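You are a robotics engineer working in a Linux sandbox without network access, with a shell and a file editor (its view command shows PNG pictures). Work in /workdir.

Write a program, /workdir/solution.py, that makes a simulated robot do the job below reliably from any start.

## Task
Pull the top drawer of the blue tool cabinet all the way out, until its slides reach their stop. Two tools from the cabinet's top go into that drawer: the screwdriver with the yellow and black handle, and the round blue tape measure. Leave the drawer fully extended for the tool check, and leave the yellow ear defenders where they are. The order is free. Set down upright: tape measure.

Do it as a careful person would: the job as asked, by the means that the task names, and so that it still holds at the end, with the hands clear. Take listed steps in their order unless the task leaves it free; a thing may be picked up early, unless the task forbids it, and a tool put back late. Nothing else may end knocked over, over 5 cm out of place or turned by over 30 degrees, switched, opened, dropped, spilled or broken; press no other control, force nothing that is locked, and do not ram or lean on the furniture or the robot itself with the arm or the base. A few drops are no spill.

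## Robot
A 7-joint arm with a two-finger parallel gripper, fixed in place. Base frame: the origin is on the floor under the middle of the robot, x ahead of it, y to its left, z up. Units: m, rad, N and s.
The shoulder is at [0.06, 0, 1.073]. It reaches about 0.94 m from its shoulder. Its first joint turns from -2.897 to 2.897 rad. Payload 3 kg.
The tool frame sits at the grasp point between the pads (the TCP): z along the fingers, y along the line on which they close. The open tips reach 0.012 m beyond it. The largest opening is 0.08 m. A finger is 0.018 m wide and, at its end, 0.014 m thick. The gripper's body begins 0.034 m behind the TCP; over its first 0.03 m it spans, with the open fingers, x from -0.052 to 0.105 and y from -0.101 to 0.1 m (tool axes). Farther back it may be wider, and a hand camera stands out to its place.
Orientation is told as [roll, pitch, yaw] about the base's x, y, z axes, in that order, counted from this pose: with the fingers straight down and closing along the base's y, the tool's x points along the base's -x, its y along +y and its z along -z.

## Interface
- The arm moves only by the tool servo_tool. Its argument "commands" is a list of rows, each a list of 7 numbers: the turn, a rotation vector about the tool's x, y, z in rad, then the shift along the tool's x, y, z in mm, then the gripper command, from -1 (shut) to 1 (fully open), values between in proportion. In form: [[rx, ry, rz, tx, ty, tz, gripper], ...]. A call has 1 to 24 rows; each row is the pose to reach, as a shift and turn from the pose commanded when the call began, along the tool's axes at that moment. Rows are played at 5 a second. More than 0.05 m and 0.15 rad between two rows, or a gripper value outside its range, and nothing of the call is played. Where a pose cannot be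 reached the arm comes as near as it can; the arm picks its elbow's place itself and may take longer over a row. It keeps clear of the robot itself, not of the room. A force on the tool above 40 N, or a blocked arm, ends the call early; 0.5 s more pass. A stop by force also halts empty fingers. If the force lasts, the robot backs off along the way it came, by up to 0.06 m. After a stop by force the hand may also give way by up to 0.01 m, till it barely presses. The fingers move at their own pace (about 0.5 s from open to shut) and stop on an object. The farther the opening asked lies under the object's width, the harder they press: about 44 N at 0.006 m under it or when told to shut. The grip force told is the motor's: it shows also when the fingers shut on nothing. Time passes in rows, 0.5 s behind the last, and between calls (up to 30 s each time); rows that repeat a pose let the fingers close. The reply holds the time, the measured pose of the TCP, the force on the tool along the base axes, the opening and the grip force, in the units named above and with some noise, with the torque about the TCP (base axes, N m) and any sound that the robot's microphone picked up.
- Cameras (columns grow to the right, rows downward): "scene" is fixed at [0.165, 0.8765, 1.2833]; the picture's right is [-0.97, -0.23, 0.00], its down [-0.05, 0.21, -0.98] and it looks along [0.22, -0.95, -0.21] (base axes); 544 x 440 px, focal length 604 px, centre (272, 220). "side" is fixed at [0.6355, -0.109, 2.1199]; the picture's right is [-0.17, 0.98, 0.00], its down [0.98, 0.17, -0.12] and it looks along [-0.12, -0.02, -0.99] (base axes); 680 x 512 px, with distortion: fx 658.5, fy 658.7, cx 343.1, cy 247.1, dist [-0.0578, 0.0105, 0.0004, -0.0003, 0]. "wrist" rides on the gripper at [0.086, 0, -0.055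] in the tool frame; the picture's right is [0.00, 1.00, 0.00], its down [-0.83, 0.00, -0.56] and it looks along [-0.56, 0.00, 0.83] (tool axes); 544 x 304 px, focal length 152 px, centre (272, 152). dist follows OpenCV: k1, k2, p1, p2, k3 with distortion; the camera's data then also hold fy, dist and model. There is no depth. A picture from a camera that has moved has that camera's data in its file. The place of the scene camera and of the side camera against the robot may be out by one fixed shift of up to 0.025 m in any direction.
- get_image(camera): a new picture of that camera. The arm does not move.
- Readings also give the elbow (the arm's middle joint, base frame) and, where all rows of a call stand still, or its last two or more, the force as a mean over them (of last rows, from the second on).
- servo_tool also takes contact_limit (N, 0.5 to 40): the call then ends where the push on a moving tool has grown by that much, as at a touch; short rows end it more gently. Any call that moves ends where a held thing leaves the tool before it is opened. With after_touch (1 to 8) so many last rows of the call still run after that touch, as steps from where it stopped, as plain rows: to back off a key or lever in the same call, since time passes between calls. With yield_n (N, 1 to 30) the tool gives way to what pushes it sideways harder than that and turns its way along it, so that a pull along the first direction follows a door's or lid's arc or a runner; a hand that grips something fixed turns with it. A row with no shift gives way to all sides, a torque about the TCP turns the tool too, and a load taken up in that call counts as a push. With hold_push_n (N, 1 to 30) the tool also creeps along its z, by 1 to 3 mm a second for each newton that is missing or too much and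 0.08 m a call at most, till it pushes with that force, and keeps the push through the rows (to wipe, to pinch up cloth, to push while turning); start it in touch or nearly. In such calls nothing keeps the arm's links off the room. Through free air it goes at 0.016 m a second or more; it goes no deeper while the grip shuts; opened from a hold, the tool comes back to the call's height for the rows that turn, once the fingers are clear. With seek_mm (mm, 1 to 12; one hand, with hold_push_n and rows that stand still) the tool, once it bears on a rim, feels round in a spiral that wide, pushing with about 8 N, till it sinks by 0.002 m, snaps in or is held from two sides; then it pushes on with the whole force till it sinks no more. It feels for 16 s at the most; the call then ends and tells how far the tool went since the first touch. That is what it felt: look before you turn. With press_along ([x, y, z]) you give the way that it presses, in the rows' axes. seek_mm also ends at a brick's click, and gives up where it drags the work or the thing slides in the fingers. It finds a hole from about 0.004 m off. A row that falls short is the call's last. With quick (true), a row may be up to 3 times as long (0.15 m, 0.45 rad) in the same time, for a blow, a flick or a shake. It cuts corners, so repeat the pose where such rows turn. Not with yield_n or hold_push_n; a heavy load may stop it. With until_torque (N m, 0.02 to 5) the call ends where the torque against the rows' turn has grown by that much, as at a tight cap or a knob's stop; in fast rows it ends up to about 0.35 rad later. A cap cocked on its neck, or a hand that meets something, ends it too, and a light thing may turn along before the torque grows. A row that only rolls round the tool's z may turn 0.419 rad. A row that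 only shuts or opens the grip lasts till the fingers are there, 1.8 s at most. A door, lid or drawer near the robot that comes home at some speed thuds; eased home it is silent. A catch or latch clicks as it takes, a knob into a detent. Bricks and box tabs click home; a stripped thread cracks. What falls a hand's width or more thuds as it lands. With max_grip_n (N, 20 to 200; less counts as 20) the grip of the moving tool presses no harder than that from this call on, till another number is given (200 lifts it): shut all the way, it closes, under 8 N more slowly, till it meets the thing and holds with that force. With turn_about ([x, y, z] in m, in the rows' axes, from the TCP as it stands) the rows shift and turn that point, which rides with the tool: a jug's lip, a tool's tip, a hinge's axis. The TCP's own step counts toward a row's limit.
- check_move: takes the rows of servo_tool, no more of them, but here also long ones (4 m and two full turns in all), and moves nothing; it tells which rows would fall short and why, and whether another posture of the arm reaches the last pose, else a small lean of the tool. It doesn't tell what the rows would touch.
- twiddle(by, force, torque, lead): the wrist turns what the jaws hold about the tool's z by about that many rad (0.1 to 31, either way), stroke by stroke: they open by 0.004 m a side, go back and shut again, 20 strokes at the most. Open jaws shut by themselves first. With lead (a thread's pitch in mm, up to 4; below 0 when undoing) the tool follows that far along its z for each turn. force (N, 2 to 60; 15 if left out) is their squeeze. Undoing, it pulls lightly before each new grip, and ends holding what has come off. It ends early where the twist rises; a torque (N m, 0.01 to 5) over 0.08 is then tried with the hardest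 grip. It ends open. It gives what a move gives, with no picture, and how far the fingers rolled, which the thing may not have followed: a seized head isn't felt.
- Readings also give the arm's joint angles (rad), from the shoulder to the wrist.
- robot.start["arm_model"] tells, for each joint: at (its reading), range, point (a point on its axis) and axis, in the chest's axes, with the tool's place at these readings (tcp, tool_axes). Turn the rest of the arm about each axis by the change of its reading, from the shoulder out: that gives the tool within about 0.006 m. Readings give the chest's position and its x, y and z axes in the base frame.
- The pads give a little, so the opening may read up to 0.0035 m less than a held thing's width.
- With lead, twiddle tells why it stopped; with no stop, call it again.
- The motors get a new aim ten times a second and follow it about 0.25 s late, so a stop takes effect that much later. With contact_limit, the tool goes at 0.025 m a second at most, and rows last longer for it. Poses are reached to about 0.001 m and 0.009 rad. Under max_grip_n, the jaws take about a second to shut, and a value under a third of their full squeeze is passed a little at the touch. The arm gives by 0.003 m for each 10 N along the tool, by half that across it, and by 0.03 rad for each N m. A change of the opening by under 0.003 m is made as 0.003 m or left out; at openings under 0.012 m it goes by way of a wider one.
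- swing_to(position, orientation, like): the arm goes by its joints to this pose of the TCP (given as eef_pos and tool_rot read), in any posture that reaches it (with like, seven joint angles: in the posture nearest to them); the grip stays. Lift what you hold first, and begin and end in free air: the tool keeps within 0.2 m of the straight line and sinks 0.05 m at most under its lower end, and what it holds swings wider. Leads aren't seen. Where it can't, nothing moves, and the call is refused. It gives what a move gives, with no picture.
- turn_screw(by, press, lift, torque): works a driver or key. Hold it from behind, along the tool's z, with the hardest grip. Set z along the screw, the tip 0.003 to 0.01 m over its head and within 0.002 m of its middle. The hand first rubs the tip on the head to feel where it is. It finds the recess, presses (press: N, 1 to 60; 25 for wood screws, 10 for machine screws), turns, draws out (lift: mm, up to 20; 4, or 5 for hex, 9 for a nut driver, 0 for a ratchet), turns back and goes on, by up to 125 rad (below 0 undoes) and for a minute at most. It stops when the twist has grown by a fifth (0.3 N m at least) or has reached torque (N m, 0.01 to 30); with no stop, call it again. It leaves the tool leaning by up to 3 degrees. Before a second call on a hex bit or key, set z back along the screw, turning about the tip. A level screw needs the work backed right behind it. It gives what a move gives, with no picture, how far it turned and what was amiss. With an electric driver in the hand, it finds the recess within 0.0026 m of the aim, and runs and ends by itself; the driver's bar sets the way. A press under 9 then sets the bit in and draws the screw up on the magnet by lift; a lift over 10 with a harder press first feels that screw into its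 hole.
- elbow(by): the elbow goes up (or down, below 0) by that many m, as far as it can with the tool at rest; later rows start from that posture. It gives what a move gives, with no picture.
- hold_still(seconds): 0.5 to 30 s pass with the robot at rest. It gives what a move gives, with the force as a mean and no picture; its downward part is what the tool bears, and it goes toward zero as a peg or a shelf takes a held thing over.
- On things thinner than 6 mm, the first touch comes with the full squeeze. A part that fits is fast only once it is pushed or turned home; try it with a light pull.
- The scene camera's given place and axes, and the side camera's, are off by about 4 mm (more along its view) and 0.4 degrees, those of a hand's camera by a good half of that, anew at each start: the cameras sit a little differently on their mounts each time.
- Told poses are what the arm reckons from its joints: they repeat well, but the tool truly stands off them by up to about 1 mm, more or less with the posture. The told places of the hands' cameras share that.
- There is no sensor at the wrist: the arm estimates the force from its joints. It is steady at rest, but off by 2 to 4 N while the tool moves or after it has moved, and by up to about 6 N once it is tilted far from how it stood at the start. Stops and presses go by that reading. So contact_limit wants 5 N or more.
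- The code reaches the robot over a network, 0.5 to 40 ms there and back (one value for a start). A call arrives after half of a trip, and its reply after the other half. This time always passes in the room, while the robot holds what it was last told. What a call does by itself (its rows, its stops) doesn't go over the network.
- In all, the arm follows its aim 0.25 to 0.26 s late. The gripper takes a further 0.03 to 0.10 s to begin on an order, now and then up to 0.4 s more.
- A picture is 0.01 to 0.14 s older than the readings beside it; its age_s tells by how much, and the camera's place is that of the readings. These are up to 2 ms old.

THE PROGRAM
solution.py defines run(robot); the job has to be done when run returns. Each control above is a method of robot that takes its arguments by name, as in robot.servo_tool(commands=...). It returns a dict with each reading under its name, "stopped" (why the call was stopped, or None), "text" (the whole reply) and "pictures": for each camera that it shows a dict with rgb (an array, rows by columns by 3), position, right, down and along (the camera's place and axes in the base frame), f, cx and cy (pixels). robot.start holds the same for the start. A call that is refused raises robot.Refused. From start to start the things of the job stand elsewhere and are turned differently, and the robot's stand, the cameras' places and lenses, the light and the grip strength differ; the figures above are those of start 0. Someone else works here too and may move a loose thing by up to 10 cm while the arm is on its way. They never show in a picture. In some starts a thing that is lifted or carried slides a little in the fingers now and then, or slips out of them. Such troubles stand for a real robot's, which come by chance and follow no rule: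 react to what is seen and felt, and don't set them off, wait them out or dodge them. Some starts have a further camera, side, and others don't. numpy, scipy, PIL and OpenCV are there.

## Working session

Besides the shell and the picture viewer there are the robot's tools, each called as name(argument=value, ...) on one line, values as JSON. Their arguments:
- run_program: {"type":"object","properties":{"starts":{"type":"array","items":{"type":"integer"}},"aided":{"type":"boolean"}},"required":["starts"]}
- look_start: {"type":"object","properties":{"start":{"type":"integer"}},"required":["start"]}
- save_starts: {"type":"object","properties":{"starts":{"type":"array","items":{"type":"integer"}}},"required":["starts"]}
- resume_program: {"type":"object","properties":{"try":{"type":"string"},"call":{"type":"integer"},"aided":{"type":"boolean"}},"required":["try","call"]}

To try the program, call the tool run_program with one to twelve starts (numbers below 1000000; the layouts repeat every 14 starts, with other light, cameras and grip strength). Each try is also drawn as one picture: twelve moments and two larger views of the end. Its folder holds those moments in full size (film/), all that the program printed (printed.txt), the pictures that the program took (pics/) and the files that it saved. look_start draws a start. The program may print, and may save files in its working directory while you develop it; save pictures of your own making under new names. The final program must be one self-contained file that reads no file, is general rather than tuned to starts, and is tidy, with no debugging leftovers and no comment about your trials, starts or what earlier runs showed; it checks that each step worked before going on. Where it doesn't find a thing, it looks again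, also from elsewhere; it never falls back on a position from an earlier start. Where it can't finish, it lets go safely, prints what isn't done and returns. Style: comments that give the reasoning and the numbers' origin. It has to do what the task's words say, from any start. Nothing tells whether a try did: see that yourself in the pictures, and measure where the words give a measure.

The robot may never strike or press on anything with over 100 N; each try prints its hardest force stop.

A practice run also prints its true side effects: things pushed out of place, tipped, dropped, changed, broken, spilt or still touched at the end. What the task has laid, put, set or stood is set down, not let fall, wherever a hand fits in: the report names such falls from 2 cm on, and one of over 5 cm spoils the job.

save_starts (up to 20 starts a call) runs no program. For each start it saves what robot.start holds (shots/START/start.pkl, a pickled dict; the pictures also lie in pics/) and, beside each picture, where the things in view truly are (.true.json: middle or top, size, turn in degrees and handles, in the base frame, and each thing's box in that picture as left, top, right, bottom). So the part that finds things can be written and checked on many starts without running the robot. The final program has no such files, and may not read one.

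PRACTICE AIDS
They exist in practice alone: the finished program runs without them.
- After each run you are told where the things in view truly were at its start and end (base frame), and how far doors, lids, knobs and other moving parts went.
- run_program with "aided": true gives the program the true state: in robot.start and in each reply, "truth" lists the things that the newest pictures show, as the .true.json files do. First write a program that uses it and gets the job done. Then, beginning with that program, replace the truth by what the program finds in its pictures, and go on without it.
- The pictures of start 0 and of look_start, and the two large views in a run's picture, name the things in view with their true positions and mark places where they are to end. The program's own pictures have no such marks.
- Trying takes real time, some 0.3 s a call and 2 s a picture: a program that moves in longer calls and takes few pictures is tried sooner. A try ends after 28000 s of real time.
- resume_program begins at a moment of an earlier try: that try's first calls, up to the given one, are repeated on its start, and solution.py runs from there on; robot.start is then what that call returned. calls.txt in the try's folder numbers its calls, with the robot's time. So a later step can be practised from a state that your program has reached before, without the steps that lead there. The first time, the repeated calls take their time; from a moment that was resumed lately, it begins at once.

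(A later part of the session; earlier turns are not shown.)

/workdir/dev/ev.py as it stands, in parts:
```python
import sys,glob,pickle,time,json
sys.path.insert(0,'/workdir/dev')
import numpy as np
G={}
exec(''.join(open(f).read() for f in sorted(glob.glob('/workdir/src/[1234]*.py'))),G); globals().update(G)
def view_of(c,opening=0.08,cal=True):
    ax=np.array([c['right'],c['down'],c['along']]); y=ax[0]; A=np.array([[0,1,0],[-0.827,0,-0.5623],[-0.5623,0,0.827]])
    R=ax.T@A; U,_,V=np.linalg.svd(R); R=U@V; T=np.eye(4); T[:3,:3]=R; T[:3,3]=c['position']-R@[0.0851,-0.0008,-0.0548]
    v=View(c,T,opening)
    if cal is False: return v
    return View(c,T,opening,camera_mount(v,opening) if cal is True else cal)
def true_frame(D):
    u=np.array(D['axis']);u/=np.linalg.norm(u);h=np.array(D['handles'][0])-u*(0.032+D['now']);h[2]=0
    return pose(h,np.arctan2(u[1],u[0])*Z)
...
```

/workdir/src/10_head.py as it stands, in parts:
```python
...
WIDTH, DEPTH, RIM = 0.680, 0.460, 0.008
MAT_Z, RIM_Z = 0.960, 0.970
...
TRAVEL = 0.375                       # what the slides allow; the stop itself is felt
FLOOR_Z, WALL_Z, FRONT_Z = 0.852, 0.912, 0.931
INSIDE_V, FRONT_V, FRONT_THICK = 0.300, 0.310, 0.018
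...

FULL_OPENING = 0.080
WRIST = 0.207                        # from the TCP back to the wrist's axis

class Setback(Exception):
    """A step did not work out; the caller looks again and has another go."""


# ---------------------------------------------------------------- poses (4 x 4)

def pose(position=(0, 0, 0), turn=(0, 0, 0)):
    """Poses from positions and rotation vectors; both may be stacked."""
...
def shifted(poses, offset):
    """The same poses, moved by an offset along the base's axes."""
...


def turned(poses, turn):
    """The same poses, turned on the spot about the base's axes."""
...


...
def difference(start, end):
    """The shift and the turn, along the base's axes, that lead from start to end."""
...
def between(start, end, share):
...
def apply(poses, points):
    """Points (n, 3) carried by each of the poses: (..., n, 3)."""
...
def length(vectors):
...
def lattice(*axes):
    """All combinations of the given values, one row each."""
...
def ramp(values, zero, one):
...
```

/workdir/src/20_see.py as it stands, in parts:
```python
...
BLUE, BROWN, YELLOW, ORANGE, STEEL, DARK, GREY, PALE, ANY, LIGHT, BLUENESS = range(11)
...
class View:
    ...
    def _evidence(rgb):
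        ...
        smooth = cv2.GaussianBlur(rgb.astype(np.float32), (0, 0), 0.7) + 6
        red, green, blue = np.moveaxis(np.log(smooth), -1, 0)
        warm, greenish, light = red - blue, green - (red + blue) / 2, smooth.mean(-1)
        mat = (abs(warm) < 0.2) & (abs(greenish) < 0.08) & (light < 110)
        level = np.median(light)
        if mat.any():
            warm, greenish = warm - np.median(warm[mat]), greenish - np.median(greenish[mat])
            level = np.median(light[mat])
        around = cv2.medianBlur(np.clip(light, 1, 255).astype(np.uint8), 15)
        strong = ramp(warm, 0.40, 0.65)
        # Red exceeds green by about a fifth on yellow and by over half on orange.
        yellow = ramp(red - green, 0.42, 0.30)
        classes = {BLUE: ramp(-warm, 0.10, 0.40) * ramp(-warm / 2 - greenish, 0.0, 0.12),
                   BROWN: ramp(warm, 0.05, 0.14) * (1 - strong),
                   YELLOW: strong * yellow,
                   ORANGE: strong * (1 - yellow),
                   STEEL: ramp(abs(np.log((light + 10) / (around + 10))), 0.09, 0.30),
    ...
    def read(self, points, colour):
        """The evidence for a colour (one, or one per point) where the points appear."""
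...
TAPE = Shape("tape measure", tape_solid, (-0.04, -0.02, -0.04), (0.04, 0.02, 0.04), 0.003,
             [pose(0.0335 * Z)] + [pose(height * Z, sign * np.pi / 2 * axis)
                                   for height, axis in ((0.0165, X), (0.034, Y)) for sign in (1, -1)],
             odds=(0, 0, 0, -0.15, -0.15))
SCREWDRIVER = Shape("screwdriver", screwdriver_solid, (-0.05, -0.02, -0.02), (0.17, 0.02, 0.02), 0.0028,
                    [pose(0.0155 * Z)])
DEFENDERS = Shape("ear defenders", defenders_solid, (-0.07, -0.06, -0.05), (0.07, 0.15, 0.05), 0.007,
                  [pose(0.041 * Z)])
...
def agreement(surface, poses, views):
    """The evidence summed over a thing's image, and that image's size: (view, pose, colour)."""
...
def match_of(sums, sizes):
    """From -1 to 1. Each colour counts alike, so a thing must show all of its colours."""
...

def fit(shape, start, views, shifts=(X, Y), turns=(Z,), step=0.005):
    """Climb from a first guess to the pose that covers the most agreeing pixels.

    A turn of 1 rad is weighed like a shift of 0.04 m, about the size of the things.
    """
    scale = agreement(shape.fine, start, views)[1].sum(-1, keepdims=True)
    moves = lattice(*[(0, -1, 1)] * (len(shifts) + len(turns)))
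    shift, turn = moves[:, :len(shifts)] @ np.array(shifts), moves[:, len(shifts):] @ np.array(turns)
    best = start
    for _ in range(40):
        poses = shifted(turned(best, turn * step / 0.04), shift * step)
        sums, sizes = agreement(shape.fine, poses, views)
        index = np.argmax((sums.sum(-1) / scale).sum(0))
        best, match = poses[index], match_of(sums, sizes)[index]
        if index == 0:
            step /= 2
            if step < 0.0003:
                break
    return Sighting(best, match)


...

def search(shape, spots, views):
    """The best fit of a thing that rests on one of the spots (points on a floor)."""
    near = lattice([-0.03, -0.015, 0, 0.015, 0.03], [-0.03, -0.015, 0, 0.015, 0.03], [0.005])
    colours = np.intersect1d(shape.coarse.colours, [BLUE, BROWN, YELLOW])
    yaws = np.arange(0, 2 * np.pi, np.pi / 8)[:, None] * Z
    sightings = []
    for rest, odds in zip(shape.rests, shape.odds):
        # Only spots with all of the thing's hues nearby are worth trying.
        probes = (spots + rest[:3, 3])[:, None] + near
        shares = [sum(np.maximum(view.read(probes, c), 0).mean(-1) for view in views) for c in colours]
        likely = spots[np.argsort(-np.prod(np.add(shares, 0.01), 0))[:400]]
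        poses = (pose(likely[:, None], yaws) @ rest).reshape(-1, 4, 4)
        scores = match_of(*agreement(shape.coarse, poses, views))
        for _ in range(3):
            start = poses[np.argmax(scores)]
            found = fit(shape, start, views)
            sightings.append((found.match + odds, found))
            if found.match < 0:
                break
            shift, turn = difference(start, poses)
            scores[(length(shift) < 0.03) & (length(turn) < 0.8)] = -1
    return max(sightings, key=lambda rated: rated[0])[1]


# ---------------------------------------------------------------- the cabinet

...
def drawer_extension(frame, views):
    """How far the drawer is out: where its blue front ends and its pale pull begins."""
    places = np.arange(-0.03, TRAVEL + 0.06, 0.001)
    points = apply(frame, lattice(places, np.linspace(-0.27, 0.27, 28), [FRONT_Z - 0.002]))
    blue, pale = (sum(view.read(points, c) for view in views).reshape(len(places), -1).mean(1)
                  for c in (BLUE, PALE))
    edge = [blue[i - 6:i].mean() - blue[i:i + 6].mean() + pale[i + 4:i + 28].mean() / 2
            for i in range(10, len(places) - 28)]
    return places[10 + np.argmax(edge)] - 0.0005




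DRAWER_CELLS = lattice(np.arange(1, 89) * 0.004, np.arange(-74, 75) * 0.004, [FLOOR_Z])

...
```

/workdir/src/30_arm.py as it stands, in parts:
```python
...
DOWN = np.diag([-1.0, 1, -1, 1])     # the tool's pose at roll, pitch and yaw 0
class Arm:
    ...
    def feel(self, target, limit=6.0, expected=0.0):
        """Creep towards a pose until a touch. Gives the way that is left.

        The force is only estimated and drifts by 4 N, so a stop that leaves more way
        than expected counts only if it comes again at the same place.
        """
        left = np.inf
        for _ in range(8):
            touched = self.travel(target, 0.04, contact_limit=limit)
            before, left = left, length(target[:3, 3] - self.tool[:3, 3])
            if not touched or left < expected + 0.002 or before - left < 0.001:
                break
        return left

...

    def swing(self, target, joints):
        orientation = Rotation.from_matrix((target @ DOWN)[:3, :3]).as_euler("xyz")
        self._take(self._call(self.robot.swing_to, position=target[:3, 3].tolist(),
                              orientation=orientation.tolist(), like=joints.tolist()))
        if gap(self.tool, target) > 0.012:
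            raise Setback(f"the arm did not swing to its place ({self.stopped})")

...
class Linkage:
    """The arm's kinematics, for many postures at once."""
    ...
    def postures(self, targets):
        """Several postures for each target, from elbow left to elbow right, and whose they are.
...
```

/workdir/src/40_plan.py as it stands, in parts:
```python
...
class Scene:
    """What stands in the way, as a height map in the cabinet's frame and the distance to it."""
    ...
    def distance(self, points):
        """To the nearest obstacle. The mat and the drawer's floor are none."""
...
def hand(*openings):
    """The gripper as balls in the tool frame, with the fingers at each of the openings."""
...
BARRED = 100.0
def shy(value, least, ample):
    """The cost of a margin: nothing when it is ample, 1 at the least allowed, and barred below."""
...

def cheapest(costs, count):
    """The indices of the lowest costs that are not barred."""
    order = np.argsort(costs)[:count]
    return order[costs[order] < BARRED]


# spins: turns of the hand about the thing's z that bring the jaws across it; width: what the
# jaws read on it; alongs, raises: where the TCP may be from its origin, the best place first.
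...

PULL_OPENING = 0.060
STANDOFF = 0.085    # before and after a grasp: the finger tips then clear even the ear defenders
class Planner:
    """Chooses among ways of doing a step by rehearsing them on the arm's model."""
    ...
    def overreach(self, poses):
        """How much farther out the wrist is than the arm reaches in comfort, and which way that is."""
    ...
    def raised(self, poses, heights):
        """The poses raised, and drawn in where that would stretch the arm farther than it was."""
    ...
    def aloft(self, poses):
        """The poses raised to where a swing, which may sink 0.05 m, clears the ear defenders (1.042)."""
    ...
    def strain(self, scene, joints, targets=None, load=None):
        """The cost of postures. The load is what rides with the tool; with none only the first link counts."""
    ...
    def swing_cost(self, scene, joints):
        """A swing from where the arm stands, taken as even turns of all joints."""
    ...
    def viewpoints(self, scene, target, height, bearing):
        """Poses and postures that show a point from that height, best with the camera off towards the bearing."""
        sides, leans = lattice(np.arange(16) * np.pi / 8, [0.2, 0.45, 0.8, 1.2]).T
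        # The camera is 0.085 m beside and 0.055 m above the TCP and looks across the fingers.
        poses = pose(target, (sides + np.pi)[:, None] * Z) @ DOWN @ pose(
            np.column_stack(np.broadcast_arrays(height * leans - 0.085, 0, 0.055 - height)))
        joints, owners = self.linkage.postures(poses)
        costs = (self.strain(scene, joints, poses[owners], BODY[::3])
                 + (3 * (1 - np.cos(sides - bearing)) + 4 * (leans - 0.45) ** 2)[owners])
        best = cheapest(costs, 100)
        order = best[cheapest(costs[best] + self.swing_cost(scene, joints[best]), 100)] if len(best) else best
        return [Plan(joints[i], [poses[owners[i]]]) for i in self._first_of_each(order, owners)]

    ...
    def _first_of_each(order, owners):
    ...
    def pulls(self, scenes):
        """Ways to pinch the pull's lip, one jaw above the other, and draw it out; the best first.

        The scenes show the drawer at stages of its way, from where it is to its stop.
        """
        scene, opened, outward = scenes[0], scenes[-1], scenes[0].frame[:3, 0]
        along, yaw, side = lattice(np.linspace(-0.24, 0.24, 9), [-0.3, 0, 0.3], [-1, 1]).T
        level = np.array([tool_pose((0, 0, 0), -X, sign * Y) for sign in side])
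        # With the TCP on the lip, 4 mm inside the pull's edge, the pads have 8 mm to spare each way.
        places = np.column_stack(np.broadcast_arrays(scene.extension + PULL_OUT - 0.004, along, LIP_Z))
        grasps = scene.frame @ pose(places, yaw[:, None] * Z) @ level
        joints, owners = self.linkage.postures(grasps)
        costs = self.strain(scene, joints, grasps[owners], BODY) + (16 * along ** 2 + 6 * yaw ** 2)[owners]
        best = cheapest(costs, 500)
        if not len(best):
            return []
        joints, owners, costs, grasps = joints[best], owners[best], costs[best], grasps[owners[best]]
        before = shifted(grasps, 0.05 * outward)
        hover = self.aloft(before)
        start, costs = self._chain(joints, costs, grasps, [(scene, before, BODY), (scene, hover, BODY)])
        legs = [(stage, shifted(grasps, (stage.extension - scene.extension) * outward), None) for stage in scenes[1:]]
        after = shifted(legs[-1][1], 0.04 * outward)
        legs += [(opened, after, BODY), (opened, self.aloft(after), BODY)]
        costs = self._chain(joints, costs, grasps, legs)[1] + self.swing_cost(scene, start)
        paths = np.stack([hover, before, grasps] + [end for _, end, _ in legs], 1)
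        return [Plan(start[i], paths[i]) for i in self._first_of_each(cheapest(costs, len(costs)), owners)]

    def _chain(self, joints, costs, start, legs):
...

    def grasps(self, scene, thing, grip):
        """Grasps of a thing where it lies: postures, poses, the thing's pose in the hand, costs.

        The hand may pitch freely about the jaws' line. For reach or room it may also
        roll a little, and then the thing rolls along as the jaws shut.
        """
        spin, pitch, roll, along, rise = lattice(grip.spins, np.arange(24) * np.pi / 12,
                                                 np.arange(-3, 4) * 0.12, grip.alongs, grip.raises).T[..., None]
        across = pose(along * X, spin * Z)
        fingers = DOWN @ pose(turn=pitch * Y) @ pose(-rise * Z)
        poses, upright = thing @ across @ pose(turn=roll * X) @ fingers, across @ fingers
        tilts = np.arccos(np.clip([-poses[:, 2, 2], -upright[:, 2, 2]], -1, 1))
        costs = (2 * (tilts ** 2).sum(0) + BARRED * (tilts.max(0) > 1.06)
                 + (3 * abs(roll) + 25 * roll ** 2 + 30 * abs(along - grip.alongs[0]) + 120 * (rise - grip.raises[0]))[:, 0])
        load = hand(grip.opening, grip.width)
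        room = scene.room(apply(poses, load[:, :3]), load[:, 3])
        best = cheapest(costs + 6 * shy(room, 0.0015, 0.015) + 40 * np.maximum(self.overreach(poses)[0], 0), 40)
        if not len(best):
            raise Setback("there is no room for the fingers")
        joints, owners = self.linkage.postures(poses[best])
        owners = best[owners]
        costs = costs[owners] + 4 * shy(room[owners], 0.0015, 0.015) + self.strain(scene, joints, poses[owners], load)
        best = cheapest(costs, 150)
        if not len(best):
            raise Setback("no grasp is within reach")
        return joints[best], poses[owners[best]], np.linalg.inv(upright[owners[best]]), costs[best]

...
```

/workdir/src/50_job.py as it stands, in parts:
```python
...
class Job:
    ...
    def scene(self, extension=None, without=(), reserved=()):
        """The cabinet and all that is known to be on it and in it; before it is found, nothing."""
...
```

View /workdir/runs/009_start0/film.png

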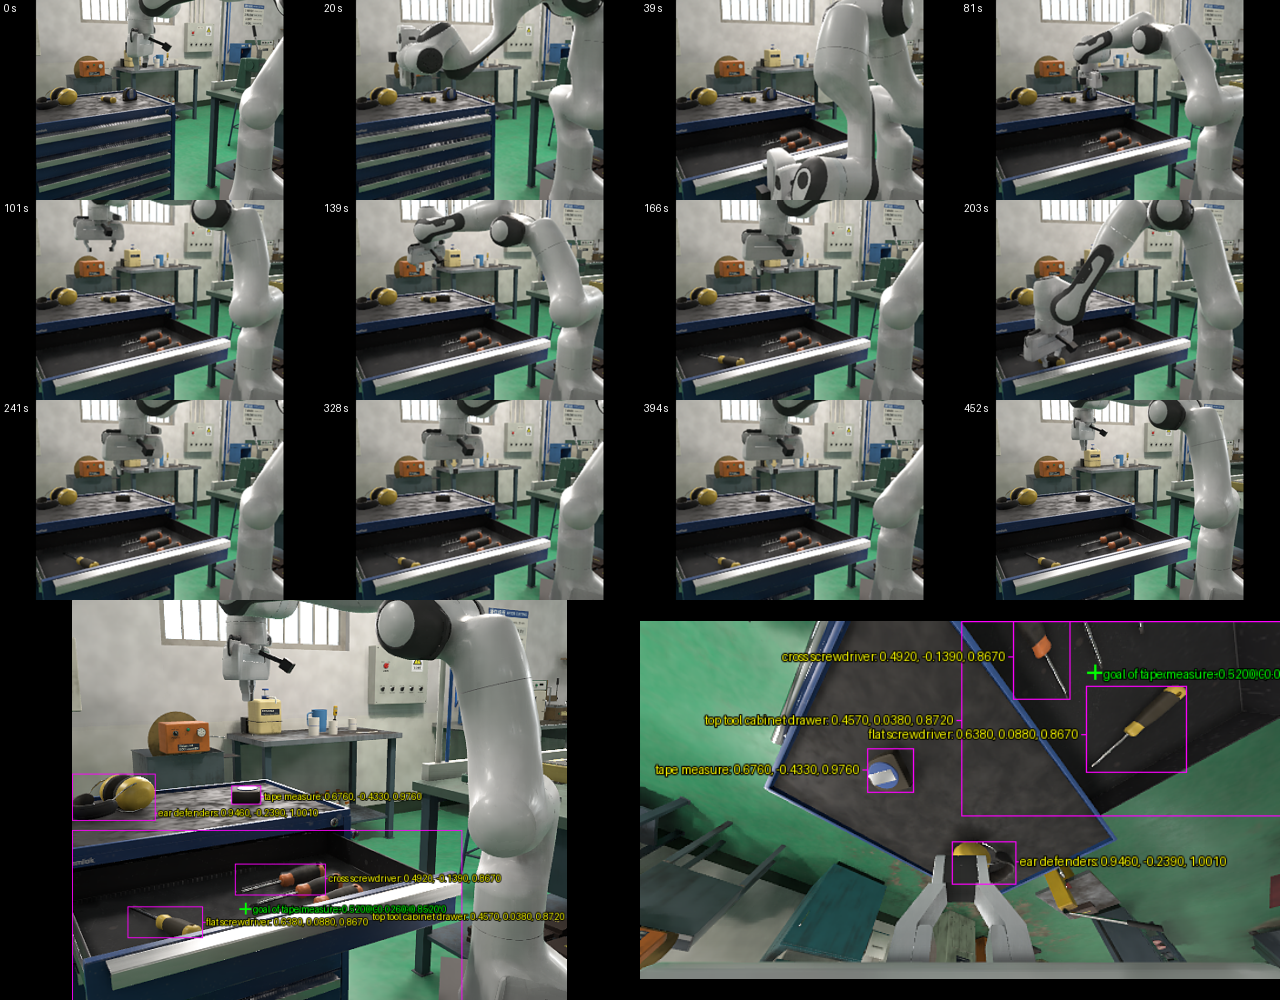

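```bash
cd /workdir && python - <<'EOF'
p='src/10_head.py'; s=open(p).read()
s=s.replace('''FULL_OPENING = 0.080
''','''# Where things can rest: the height, and the least and greatest (u, v).
Floor = namedtuple("Floor", "height low high")
TOP = Floor(MAT_Z, (-DEPTH, -WIDTH / 2), (0.0, WIDTH / 2))
DRAWER = Floor(FLOOR_Z, (-0.030, -INSIDE_V), (TRAVEL - FRONT_THICK, INSIDE_V))

FULL_OPENING = 0.080
''')
s=s.rstrip()+'''


def spots_on(floor, spacing):
    """Points all over a floor, in the cabinet's frame."""
    return lattice(*[np.arange(low + 0.015, high - 0.014, spacing) for low, high in zip(floor.low, floor.high)],
                   [floor.height])
'''
open(p,'w').write(s)

p='src/20_see.py'; s=open(p).read()
s=s.lstrip('\n'); s='\n\n'+s
s=s.replace("around = cv2.medianBlur(np.clip(light, 1, 255).astype(np.uint8), 15)","around = cv2.medianBlur(np.clip(light, 1, 255).astype(np.uint8), 15).astype(np.float32)")
old=s[s.index('def search(shape'):s.index('# ---------------------------------------------------------------- the cabinet')]
new='''def search(shape, frame, floor, views):
    """The best fit of a thing that rests anywhere on a floor of the cabinet."""
    spots = apply(frame, spots_on(floor, 0.01))
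    near = lattice([-0.03, -0.015, 0, 0.015, 0.03], [-0.03, -0.015, 0, 0.015, 0.03], [0.005])
    colours = np.intersect1d(shape.coarse.colours, [BLUE, BROWN, YELLOW])
    bulk = shape.coarse.points[np.isin(shape.coarse.colours, colours)]
    yaws = np.arange(0, 2 * np.pi, np.pi / 8)[:, None] * Z

    def overhangs(poses):
        # Without this, a yellow trolley on the workshop's floor passes for a thing at the edge.
        places = apply(np.linalg.inv(frame) @ poses, bulk)[..., :2]
        return abs(places - np.clip(places, floor.low, floor.high)).max((-1, -2)) > 0.012

    sightings = []
    for rest, odds in zip(shape.rests, shape.odds):
        # Only spots with all of the thing's hues nearby are worth trying.
        probes = (spots + rest[:3, 3])[:, None] + near
        shares = [sum(np.maximum(view.read(probes, c), 0).mean(-1) for view in views) for c in colours]
        likely = spots[np.argsort(-np.prod(np.add(shares, 0.01), 0))[:400]]
        poses = (pose(likely[:, None], yaws) @ rest).reshape(-1, 4, 4)
        scores = match_of(*agreement(shape.coarse, poses, views)) - 2 * overhangs(poses)
        for _ in range(3):
            start = poses[np.argmax(scores)]
            found = fit(shape, start, views)
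            found = found._replace(match=-1.0) if overhangs(found.pose) else found
            sightings.append((found.match + odds, found))
            shift, turn = difference(start, poses)
            scores[(length(shift) < 0.03) & (length(turn) < 0.8)] = -1
            if scores.max() < -0.2:
                break
    return max(sightings, key=lambda rated: rated[0])[1]


'''
s=s.replace(old,new)
s=s.replace('''def fit(shape, start, views, shifts=(X, Y), turns=(Z,), step=0.005):
    """Climb from a first guess to the pose that covers the most agreeing pixels.
''','''def fit(shape, start, views):
    """Slide and turn a first guess on its floor until it covers the most agreeing pixels.
''')
s=s.replace('''    moves = lattice(*[(0, -1, 1)] * (len(shifts) + len(turns)))
    shift, turn = moves[:, :len(shifts)] @ np.array(shifts), moves[:, len(shifts):] @ np.array(turns)
    best = start
    for _ in range(40):
        poses = shifted(turned(best, turn * step / 0.04), shift * step)
''','''    moves, best, step = lattice(*[(0, -1, 1)] * 3), start, 0.005
    for _ in range(40):
        poses = shifted(turned(best, moves * Z * step / 0.04), moves * (X + Y) * step)
''')
s=s.replace('''- 0.0005




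DRAWER_CELLS''','''- 0.0005


DRAWER_CELLS''')
open(p,'w').write(s)

p='src/30_arm.py'; s=open(p).read()
s=s.replace('''            if not touched or left < expected + 0.002 or before - left < 0.001:
''','''            if not touched or left < expected + 0.002 or before - left < 0.001 or self.is_empty():
''')
s=s.replace('''    def swing(self''','''    def is_empty(self):
        """Whether the jaws have shut on nothing."""
        return self.opening < 0.004

    def swing(self''')
open(p,'w').write(s)

p='src/40_plan.py'; s=open(p).read()
old=s[s.index('# spins: turns'):s.index('PULL_OPENING = ')]
new='''# turns: what brings the jaws' line from the thing's y across it; width: what the jaws read on it;
# middles: where the hand may aim; raises: how far short of that the TCP may stop. The best come first.
Grip = namedtuple("Grip", "turns width opening middles raises")
# The palm, 34 mm behind the TCP, has to clear the tape measure; the finger tips have to
# stay off the floor beside the screwdriver, and may have to stay above the rim.
BY_FACES = Grip([0 * Z, np.pi * Z], 0.032, 0.062, [0 * X], [0.010, 0.016])
BY_ENDS, BY_FOOT = (Grip([np.pi / 2 * axis, -np.pi / 2 * axis], 0.068, FULL_OPENING,
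                         [0 * Y, 0.005 * Y, -0.005 * Y], [0.008, 0.012]) for axis in (Z, X))
BY_HANDLE = Grip([0 * Z, np.pi * Z], 0.032, 0.051, [0.006 * X, -0.012 * X, 0.020 * X], [0.002, 0.005, 0.008])

# A path is a list of tool poses, and joints is the posture in which to begin it.
Plan = namedtuple("Plan", "joints path")
Transfer = namedtuple("Transfer", "joints path grip held cost")

'''
s=s.replace(old,new)
old=s[s.index('    def grasps(self'):]
new='''    def grasps(self, scene, thing, grip, rest):
        """Grasps of a thing that is to end in the given rest: postures, poses, its pose in the hand, costs.

        The hand may pitch freely about the jaws' line. For reach or room it may also
        roll a little, and then the thing rolls along as the jaws shut.
        """
        turn, middle, pitch, roll, rise = lattice(range(2), range(len(grip.middles)), np.arange(48) * np.pi / 24,
                                                  np.arange(-3, 4) * 0.12, grip.raises).T
        middles = np.array(grip.middles)[middle.astype(int)]
        across = pose(middles, np.array(grip.turns)[turn.astype(int)])
        fingers = DOWN @ pose(turn=pitch[:, None] * Y) @ pose(-rise[:, None] * Z)
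        poses, holds = thing @ across @ pose(turn=roll[:, None] * X) @ fingers, across @ fingers
        tilts = np.arccos(np.clip([-poses[:, 2, 2], -(rest @ holds)[:, 2, 2]], -1, 1))
        # On a wide thing a roll lifts one pad off it; 0.014 m is a pad's length less some to spare.
        costs = (2 * (tilts ** 2).sum(0) + BARRED * ((tilts.max(0) > 1.06) | (abs(roll) * grip.width > 0.014))
                 + 3 * abs(roll) + 25 * roll ** 2 + 30 * length(middles - middles[0]) + 120 * (rise - rise[0]))
        best = cheapest(costs, len(costs))
        poses, holds, costs, load = poses[best], holds[best], costs[best], hand(grip.opening, grip.width)
        costs = costs + 4 * shy(scene.room(apply(poses, load[:, :3]), load[:, 3]), 0.0015, 0.015)
        best = cheapest(costs + 40 * np.maximum(self.overreach(poses)[0], 0), 50)
        joints, owners = self.linkage.postures(poses[best])
        owners = best[owners]
        costs = costs[owners] + self.strain(scene, joints, poses[owners], load)
        best = cheapest(costs, 150)
        return joints[best], poses[owners[best]], np.linalg.inv(holds[owners[best]]), costs[best]

    def goals(self, scene, shape, floor, rest):
        """Poses in which the thing rests free on a floor, and their costs."""
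        spots = apply(scene.frame, spots_on(floor, 0.015))
        poses = (pose(spots[:, None], np.arange(24)[:, None] * np.pi / 12 * Z) @ rest).reshape(-1, 4, 4)
        points = apply(poses, shape.coarse.points[::2])
        costs = 3 * shy(scene.distance(points).min(-1), 0.012, 0.035) + BARRED * (scene.floor(points) != floor.height).any(-1)
        if floor is TOP:
            # It is only left there for a new grasp: near the robot, with room for the hand,
            # and lying so that the hand can lean over its top from the robot's side.
            inward = (self.linkage.shoulder - poses[:, :3, 3]) * (1, 1, 0)
            costs += (3 * shy(scene.distance(poses[:, :3, 3]), 0.05, 0.14) + 20 * np.maximum(length(inward) - 0.6, 0)
                      + 2 * (length(poses[:, :2, 2]) - (poses[:, :3, 2] * inward).sum(1) / length(inward)))
        best = cheapest(costs, 6000)
        return poses[best], costs[best]

    def transfers(self, scene, shape, thing):
        """Ways to get a thing from where it lies into the drawer, or a step nearer to that; the best first.

        A tape measure that has fallen over is stood up in the drawer if the tilted hand has
        room there, else on the top; failing both it is first laid where that can be done.
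        """
        upright = shape.rests[0]
        lying = min(shape.rests, key=lambda rest: length(rest[2, :3] - thing[2, :3]))
        stages = [(DRAWER, upright, 0)] + [(TOP, upright, 6), (TOP, lying, 12)] * (lying[2, 2] < 0.5)
        grips = [(BY_FACES, 0), (BY_ENDS, 5), (BY_FOOT, 5)] if shape is TAPE else [(BY_HANDLE, 0)]
        plans = []
        for (floor, rest, detour), (grip, handicap) in itertools.product(stages, grips):
            try:
                plans += [plan._replace(cost=plan.cost + detour + handicap)
                          for plan in self._transfers(scene, shape, thing, grip, floor, rest)]
            except NoWay:
                continue
        return sorted(plans, key=lambda plan: plan.cost)

    def _transfers(self, scene, shape, thing, grip, floor, rest):
        empty, gripping = hand(grip.opening), hand(grip.width)
        joints, grasps, helds, costs = self.grasps(scene, thing, grip, rest)
        above = grasps @ pose(-STANDOFF * Z)
        hovers = self.aloft(above)
        starts, costs = self._chain(joints, costs, grasps, [(scene, above, empty), (scene, hovers, empty)])
        costs = costs + self.swing_cost(scene, starts)

        # Grasps and goals are paired at random and sifted by what is quick to tell.
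        goals, goal_costs = self.goals(scene, shape, floor, rest)
        g, p = self.random.integers(len(grasps), size=40000), self.random.integers(len(goals), size=40000)
        places = goals[p] @ np.linalg.inv(helds[g])
        shift, turn = difference(grasps[g], places)
        pair_costs = costs[g] + goal_costs[p]
        rough = pair_costs + 2 * length(shift) + 0.3 * length(turn) + 60 * np.maximum(self.overreach(places)[0], 0)
        best = cheapest(rough + self.random.gumbel(0, 0.5, len(rough)), 6000)
        room = scene.room(apply(places[best], empty[:, :3]), empty[:, 3])
        best = best[cheapest(rough[best] + 4 * shy(room, 0.005, 0.022) + self.random.gumbel(0, 0.3, len(best)), 150)]

        # A thing is carried no higher than its way asks for, so that a slip does little harm.
        best, lifts = lattice(best, [0.04, 0.06, 0.11]).T
        best = best.astype(int)
        g, places, costs = g[best], places[best], pair_costs[best] + 20 * lifts
        climb = floor.height - (MAT_Z if thing[2, 3] > MAT_Z else FLOOR_Z)
        lifted, over = self.raised(grasps[g], lifts + max(climb, 0)), self.raised(places, lifts + max(-climb, 0))
        away = places @ pose(-STANDOFF * Z)
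        _, costs = self._chain(joints[g], costs, grasps[g],
                               [(scene, lifted, gripping), (scene, over, gripping), (scene, places, gripping),
                                (scene, away, empty), (scene, self.aloft(away), empty)])
        carried = between(lifted, over, np.linspace(0, 1, 30)[:, None, None]) @ helds[g]
        costs += 4 * shy(scene.room(apply(carried, shape.coarse.points), 0).min(0), 0.008, 0.025)
        # Nor is it carried over other things or the drawer's walls, on which it would fall.
        below = carried[..., :3, 3] * (1, 1, 0)
        below[..., 2] = np.maximum(scene.floor(below), FLOOR_Z) + 0.03
        costs += 15 * (ramp(scene.distance(below), 0.10, 0.02) ** 2).mean(0) * length(difference(lifted, over)[0])
        paths = np.stack([hovers[g], above[g], grasps[g], lifted, over, places], 1)
        return [Transfer(starts[g[i]], paths[i], grip, helds[g[i]], costs[i])
                for i in self._first_of_each(cheapest(costs, len(costs)), g)]
'''
s=s.replace(old,new)
s=s.replace('''def cheapest(costs, count):
    """The indices of the lowest costs that are not barred."""
    order = np.argsort(costs)[:count]
    return order[costs[order] < BARRED]
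''','''def cheapest(costs, count):
    """The indices of the lowest costs that are not barred."""
    order = np.argsort(costs)[:count]
    if costs[order[0]] >= BARRED:
        raise NoWay("the arm has no way to get there")
    return order[costs[order] < BARRED]
''')
s=s.replace("order = best[cheapest(costs[best] + self.swing_cost(scene, joints[best]), 100)] if len(best) else best","order = best[cheapest(costs[best] + self.swing_cost(scene, joints[best]), 100)]")
s=s.replace('''        if not len(best):
            return []
''','')
open(p,'w').write(s)

p='src/10_head.py'; s=open(p).read()
s=s.replace('''has another go."""
''','''has another go."""


class NoWay(Setback):
    """Every way of doing a step is out of reach or has no room."""
''')
open(p,'w').write(s)
EOF
cat > dev/p1.py <<'EOF'
from ev import *
import types
np.set_printoptions(precision=2,suppress=True,linewidth=200)
def layout(i):
    th={}
    for k in (i,i+14,i+28):
        for f in glob.glob(f'/workdir/shots/{k}/pics/*.true.json'):
            for t in json.load(open(f))['things']: th.setdefault(t['name'],t)
    s=pickle.load(open(f'/workdir/shots/{i}/start.pkl','rb')); F=true_frame(th['top tool cabinet drawer']); P={}
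    t=th['tape measure']; P[TAPE]=pose(t['centre'],np.radians(t['yaw'])*Z)
    t=th['flat screwdriver']; P[SCREWDRIVER]=pose(t['handles'][0],np.radians(t['yaw'])*Z)
    if 'ear defenders' in th: t=th['ear defenders']; P[DEFENDERS]=pose(t['centre'],np.radians(t['yaw'])*Z)@pose((0,-0.05,0))
    return s,F,P
def contents(F): return apply(F,np.vstack([lattice(u+np.arange(-0.016,0.017,0.004),np.arange(-0.005,0.205,0.004),[FLOOR_Z+0.033]) for u in (0.094,0.164,0.234)]))
def uv(F,T): d=np.linalg.inv(F)@T; return np.r_[d[:3,3],np.arctan2(d[1,0],d[0,0])]
def gname(g): return [k for k in ('BY_FACES','BY_ENDS','BY_FOOT','BY_HANDLE') if G[k] is g][0]
def show(F,p,P):
    g=p.path[2]; goal=p.path[-1]@p.held
    return '%s cost %.1f tilt %.0f/%.0f at %s lift %.2f goal %s up %.0f q %s'%(gname(p.grip),p.cost,np.degrees(np.arccos(-g[2,2])),np.degrees(np.arccos(-p.path[-1][2,2]-1e-9)),(np.linalg.inv(P)@g)[:3,3]*1000,p.path[3][2,3]-g[2,3],uv(F,goal),goal[2,2],p.joints)
def setup(i):
    s,F,P=layout(i); arm=types.SimpleNamespace(joints=np.array(s['joint angles'])); L=Linkage(s); pl=Planner(arm,L)
    return s,F,P,arm,L,pl
if __name__=='__main__':
  for i in map(int,sys.argv[1:]):
    s,F,P,arm,L,pl=setup(i)
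    pts=lambda ex=None:[apply(p,sh.fine.points) for sh,p in P.items() if sh is not ex]
    t0=time.time(); SS=[Scene(F,e,np.vstack(pts())) for e in np.linspace(0,TRAVEL,4)]; A,B=SS[0],SS[-1]; t1=time.time()
    print('==',i,'robot at',apply(np.linalg.inv(F),L.shoulder[None])[0],round(t1-t0,1))
    c=apply(F,np.array([[-0.23,0,MAT_Z]]))[0]; b=np.arctan2(*(L.shoulder-c)[1::-1]); vp=pl.viewpoints(A,c,0.33,b+0.6); t2=time.time(); arm.joints=vp[0][0]
    try:
        pu=pl.pulls(SS); t3=time.time(); print(' pull',len(pu),round(t3-t2,1),uv(F,pu[0].path[2]),pu[0].joints)
    except Setback as e: print(' pull',e)
    arm.joints=pl.viewpoints(B,c,0.33,b+0.6)[0][0]
    for sh in (TAPE,SCREWDRIVER):
        t0=time.time(); S=Scene(F,TRAVEL,np.vstack(pts(sh)+[contents(F)]))
        tr=pl.transfers(S,sh,P[sh])
        print(' ',sh.name,uv(F,P[sh]),len(tr),round(time.time()-t0,1))
        if tr:
            p=tr[0]; print('    ',show(F,p,P[sh])); P[sh]=p.path[-1]@p.held
EOF
cd dev && OMP_NUM_THREADS=1 python p1.py 0 1 2 3 4 5 6 > /tmp/a.txt 2>&1 & cd /workdir/dev && OMP_NUM_THREADS=1 python p1.py 7 8 9 10 11 12 13 > /tmp/b.txt 2>&1; wait; cat /tmp/a.txt /tmp/b.txt
```

```text
== 0 robot at [0.5  0.31 1.07] 1.1
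 pull 36 0.5 [ 0.03 -0.12  0.92  1.57] [ 0.5  -0.13 -0.24  2.24 -1.89  1.15  0.61]
Traceback (most recent call last):
  File "/workdir/dev/p1.py", line 36, in <module>
    tr=pl.transfers(S,sh,P[sh])
  File "<string>", line 916, in transfers
TypeError: can't multiply sequence by non-int of type 'numpy.bool'
== 7 robot at [0.48 0.35 1.07] 1.0
 pull 36 0.5 [ 0.03 -0.06  0.92  1.57] [ 1.06 -0.2  -0.01  2.32 -1.86  1.14  0.62]
Traceback (most recent call last):
  File "/workdir/dev/p1.py", line 36, in <module>
    tr=pl.transfers(S,sh,P[sh])
  File "<string>", line 916, in transfers
TypeError: can't multiply sequence by non-int of type 'numpy.bool'
```

```bash
cd /workdir && python - <<'EOF'
p='src/40_plan.py'; s=open(p).read()
s=s.replace('''        stages = [(DRAWER, upright, 0)] + [(TOP, upright, 6), (TOP, lying, 12)] * (lying[2, 2] < 0.5)
''','''        stages = [(DRAWER, upright, 0)] + ([(TOP, upright, 6), (TOP, lying, 12)] if lying[2, 2] < 0.5 else [])
''')
s=s.replace('''        best = cheapest(costs, 6000)
        return poses[best], costs[best]''','''        best = cheapest(costs, len(costs))
        return poses[best], costs[best]''')
open(p,'w').write(s)
EOF
cd dev && OMP_NUM_THREADS=1 python p1.py 0 1 2 3 4 5 6 > /tmp/a.txt 2>&1 & cd /workdir/dev && sleep 1 && OMP_NUM_THREADS=1 python p1.py 7 8 9 10 11 12 13 > /tmp/b.txt 2>&1; wait; cat /tmp/a.txt /tmp/b.txt
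```

```text
== 0 robot at [0.5  0.31 1.07] 1.6
 pull 36 1.0 [ 0.03 -0.12  0.92  1.57] [ 0.5  -0.13 -0.24  2.24 -1.89  1.15  0.61]
  tape measure [-0.23  0.21  0.99 -1.55] 80 6.1
     BY_FACES cost 4.3 tilt 8/8 at [-1.31  0.    9.91] lift 0.04 goal [ 0.16 -0.16  0.89  0.  ] up 1 q [-0.51  0.56 -0.29  1.14  0.29  1.47 -1.59]
  screwdriver [-0.24  0.1   0.97 -2.86] 51 2.2
     BY_HANDLE cost 5.3 tilt 8/8 at [-12.65   0.     4.96] lift 0.04 goal [ 0.13 -0.07  0.87 -2.09] up 1 q [-0.51  0.53 -0.    1.19  0.    1.29 -0.  ]
== 1 robot at [0.48 0.4  1.07] 1.2
 pull 42 0.6 [ 0.03 -0.06  0.92  1.57] [ 1.11 -0.07 -0.01  2.18 -1.82  1.18  0.59]
  tape measure [-0.26  0.1   0.99 -3.07] 64 5.5
     BY_FACES cost 3.6 tilt 15/15 at [-2.59  0.    9.66] lift 0.04 goal [ 0.16 -0.13  0.89 -2.36] up 1 q [ 0.64  0.57 -0.34  1.2   0.11  1.15  0.27]
  screwdriver [-0.15  0.3   0.98 -2.34] 6 1.0
     BY_HANDLE cost 10.2 tilt 0/0 at [20.  0.  8.] lift 0.04 goal [ 0.26 -0.06  0.87 -3.14] up 1 q [-0.28  0.35  0.55  1.5  -0.18  1.34 -0.51]
== 2 robot at [0.5  0.31 1.07] 1.1
 pull 36 0.6 [ 0.03 -0.12  0.92  1.57] [ 0.51 -0.13 -0.24  2.24 -1.88  1.15  0.61]
  tape measure [-0.07 -0.    0.99 -2.84] 108 7.4
     BY_FACES cost 2.9 tilt 0/0 at [ 0.  0. 10.] lift 0.04 goal [ 0.18 -0.13  0.89 -2.36] up 1 q [-0.08  0.27 -0.23  1.56  0.06  1.32  0.17]
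  screwdriver [-0.31  0.24  0.97 -1.29] 1 2.0
     BY_HANDLE cost 12.0 tilt 16/15 at [8.07 0.93 7.67] lift 0.04 goal [ 0.28 -0.04  0.87 -2.88] up 1 q [-0.6   0.64 -0.02  1.01 -0.24  1.35 -1.62]
== 3 robot at [0.15 0.66 1.07] 0.8
 pull 20 0.5 [0.03 0.18 0.92 1.57] [ 1.27 -0.08 -0.15  2.2  -1.4   1.86  0.58]
  tape measure [-0.13  0.14  0.99  1.68] 111 3.4
     BY_FACES cost 4.0 tilt 8/8 at [1.31 0.   9.91] lift 0.04 goal [ 0.14 -0.12  0.89  1.31] up 1 q [ 0.73 -0.01 -0.47  1.94  0.08  1.1  -0.67]
  screwdriver [-0.37  0.04  0.97  1.61] 3 0.8
     BY_HANDLE cost 8.9 tilt 8/8 at [6.26 0.   1.98] lift 0.04 goal [ 0.29 -0.04  0.87  3.14] up 1 q [ 0.04  0.75  0.01  0.82  0.09  1.48 -0.78]
== 4 robot at [0.43 0.4  1.07] 0.7
 pull 42 0.6 [ 0.03 -0.06  0.92  1.57] [ 1.21 -0.13  0.01  2.25 -1.76  1.27  0.58]
  tape measure [-0.32  0.2   0.99 -0.58] 66 4.3
     BY_FACES cost 3.9 tilt 8/8 at [1.31 0.   9.91] lift 0.04 goal [ 0.09 -0.16  0.89  0.26] up 1 q [ 0.09  0.65  0.33  1.01 -0.31  1.43  0.96]
  screwdriver [-0.12  0.2   0.97 -1.06] 68 1.9
     BY_HANDLE cost 5.3 tilt 0/0 at [6. 0. 2.] lift 0.04 goal [ 0.16 -0.07  0.87  0.26] up 1 q [ 0.56  0.07 -0.21  1.82  0.02  1.25  1.41]
== 5 robot at [0.48 0.3  1.07] 1.0
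 pull 30 0.5 [ 0.03 -0.06  0.92  1.57] [ 0.08 -0.47  0.77  2.42 -1.77  0.76  0.72]
  tape measure [-0.06  0.07  0.99  1.88] 91 4.3
     BY_FACES cost 3.4 tilt 0/0 at [ 0.  0. 10.] lift 0.04 goal [ 0.16 -0.16  0.89  2.88] up 1 q [ 0.19  0.1   0.21  1.79 -0.02  1.26 -1.47]
  screwdriver [-0.18  0.27  0.97 -2.67] 40 1.5
     BY_HANDLE cost 6.9 tilt 15/15 at [4.71 0.   4.83] lift 0.04 goal [ 0.12 -0.07  0.87 -2.09] up 1 q [-0.    0.14  0.01  1.79  0.14  0.98 -0.53]
== 6 robot at [0.33 0.5  1.07] 1.1
 pull 42 0.5 [0.03 0.   0.92 1.57] [ 1.67 -0.08 -0.2   2.2  -1.63  1.5   0.55]
  tape measure [-0.11 -0.08  0.99  0.66] 86 3.4
     BY_FACES cost 2.9 tilt 0/0 at [ 0.  0. 10.] lift 0.04 goal [ 0.15 -0.12  0.89  1.31] up 1 q [ 0.72  0.55  0.29  1.16 -0.15  1.46  0.32]
  screwdriver [-0.2   0.09  0.97 -2.72] 17 1.2
     BY_HANDLE cost 6.1 tilt 15/15 at [ 4.71 -0.    4.83] lift 0.04 goal [ 0.24 -0.18  0.87 -2.88] up 1 q [ 0.68  0.13 -0.    1.81 -0.08  0.95 -2.84]
== 7 robot at [0.48 0.35 1.07] 1.7
 pull 36 1.5 [ 0.03 -0.06  0.92  1.57] [ 1.06 -0.2  -0.01  2.32 -1.86  1.14  0.62]
  tape measure [-0.16  0.08  0.99 -1.38] 112 4.0
     BY_FACES cost 3.1 tilt 0/0 at [ 0.  0. 10.] lift 0.04 goal [ 0.16 -0.15  0.89 -0.52] up 1 q [ 0.21  0.47  0.26  1.28 -0.12  1.41 -1.3 ]
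  screwdriver [-0.25  0.17  0.97  3.11] 45 2.1
     BY_HANDLE cost 5.8 tilt 8/8 at [5.35 0.   4.96] lift 0.04 goal [ 0.09 -0.06  0.87  0.  ] up 1 q [-0.21  0.63  0.71  1.17 -0.45  1.35 -2.66]
== 8 robot at [0.48 0.35 1.07] 1.3
 pull 36 0.8 [ 0.03 -0.06  0.92  1.57] [ 1.3  -0.2  -0.23  2.32 -1.88  1.18  0.61]
  tape measure [-0.14  0.17  0.99  0.58] 104 6.6
     BY_FACES cost 4.2 tilt 0/0 at [ 0.  0. 10.] lift 0.04 goal [ 0.15 -0.16  0.89  1.57] up 1 q [ 0.08  0.28  0.24  1.54 -0.07  1.32 -0.26]
  screwdriver [-0.03  0.25  0.97 -1.57] 61 2.3
     BY_HANDLE cost 13.9 tilt 7/0 at [ 6.   -0.96  7.94] lift 0.04 goal [ 0.24 -0.06  0.87 -3.14] up 1 q [ 1.02 -0.01 -0.83  1.87  0.02  1.39 -1.38]
== 9 robot at [0.48 0.4  1.07] 0.9
 pull 42 0.6 [ 0.03 -0.06  0.92  1.57] [ 1.11 -0.07 -0.01  2.18 -1.82  1.18  0.59]
  tape measure [-0.31  0.3   0.99 -0.28] 75 4.1
     BY_FACES cost 6.7 tilt 15/15 at [2.59 0.   9.66] lift 0.06 goal [ 0.11 -0.1   0.89  0.52] up 1 q [ 0.17  0.55 -0.01  1.2  -0.12  1.16  0.47]
  screwdriver [-0.1   0.12  0.97 -1.78] 81 1.8
     BY_HANDLE cost 5.8 tilt 0/0 at [6. 0. 2.] lift 0.04 goal [ 0.23 -0.18  0.87 -3.14] up 1 q [ 0.66  0.27 -0.24  1.56  0.07  1.32 -0.95]
== 10 robot at [0.48 0.35 1.07] 0.8
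 pull 36 0.7 [ 0.03 -0.06  0.92  1.57] [ 1.3  -0.2  -0.23  2.32 -1.88  1.18  0.61]
  tape measure [-0.33  0.14  0.99 -0.94] 55 4.6
     BY_FACES cost 8.4 tilt 31/30 at [5.   1.04 8.6 ] lift 0.06 goal [ 0.18 -0.15  0.89 -0.52] up 1 q [ 0.43  0.71 -0.04  0.96 -0.48  1.27 -1.66]
  screwdriver [-0.1   0.05  0.97 -2.88] 24 1.3
     BY_HANDLE cost 6.3 tilt 15/15 at [ 4.71 -0.    4.83] lift 0.04 goal [ 0.27 -0.07  0.87 -3.14] up 1 q [ 0.73  0.09 -0.24  1.86 -0.05  0.93 -2.89]
== 11 robot at [0.25 0.56 1.07] 1.1
 pull 36 0.8 [0.03 0.06 0.92 1.57] [ 1.06 -0.09 -0.17  2.21 -1.53  1.66  0.56]
  tape measure [-0.37  0.2   0.99 -0.73] 96 4.3
     BY_FACES cost 4.9 tilt 0/0 at [ 0.  0. 10.] lift 0.06 goal [ 0.11 -0.09  0.89  0.  ] up 1 q [-0.08  0.54 -0.27  1.17  0.14  1.45  1.19]
  screwdriver [-0.1  -0.03  0.97  1.34] 74 2.0
     BY_HANDLE cost 5.1 tilt 0/0 at [ 6. -0.  2.] lift 0.04 goal [ 0.27 -0.15  0.87  3.14] up 1 q [ 0.06  0.41  0.25  1.37 -0.1   1.38 -0.25]
== 12 robot at [0.49 0.29 1.07] 0.8
 pull 30 0.6 [ 0.03 -0.12  0.92  1.57] [ 0.6  -0.39 -1.01  2.33 -2.04  1.4   0.52]
  tape measure [-0.35  0.15  0.99 -1.5 ] 42 4.3
     BY_FACES cost 8.6 tilt 16/8 at [-1.31  2.36  9.63] lift 0.04 goal [ 0.2  -0.18  0.89 -0.52] up 1 q [-1.45  0.79  0.01  0.77  0.11  1.34 -1.54]
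  screwdriver [-0.23  0.19  0.97 -0.44] 55 1.9
     BY_HANDLE cost 4.8 tilt 0/0 at [ 6. -0.  2.] lift 0.04 goal [ 0.12 -0.09  0.87 -1.57] up 1 q [-1.85  0.61  0.65  1.15 -0.36  1.49 -2.4 ]
== 13 robot at [0.43 0.35 1.07] 0.9
 pull 34 0.8 [ 0.03 -0.06  0.92  1.57] [ 0.19 -0.43  0.85  2.38 -1.63  0.93  0.63]
  tape measure [-0.1   0.    0.99 -2.46] 89 3.8
     BY_FACES cost 2.9 tilt 0/0 at [-0. -0. 10.] lift 0.04 goal [ 0.21 -0.13  0.89 -1.83] up 1 q [ 0.58  0.23 -0.    1.6   0.    1.3  -0.1 ]
  screwdriver [-0.32  0.19  0.97 -0.1 ] 18 1.0
     BY_HANDLE cost 5.0 tilt 8/8 at [6.65 0.   4.96] lift 0.04 goal [ 0.1  -0.06  0.87  0.  ] up 1 q [ 0.02  0.55  0.31  1.18 -0.21  1.31 -2.72]
```

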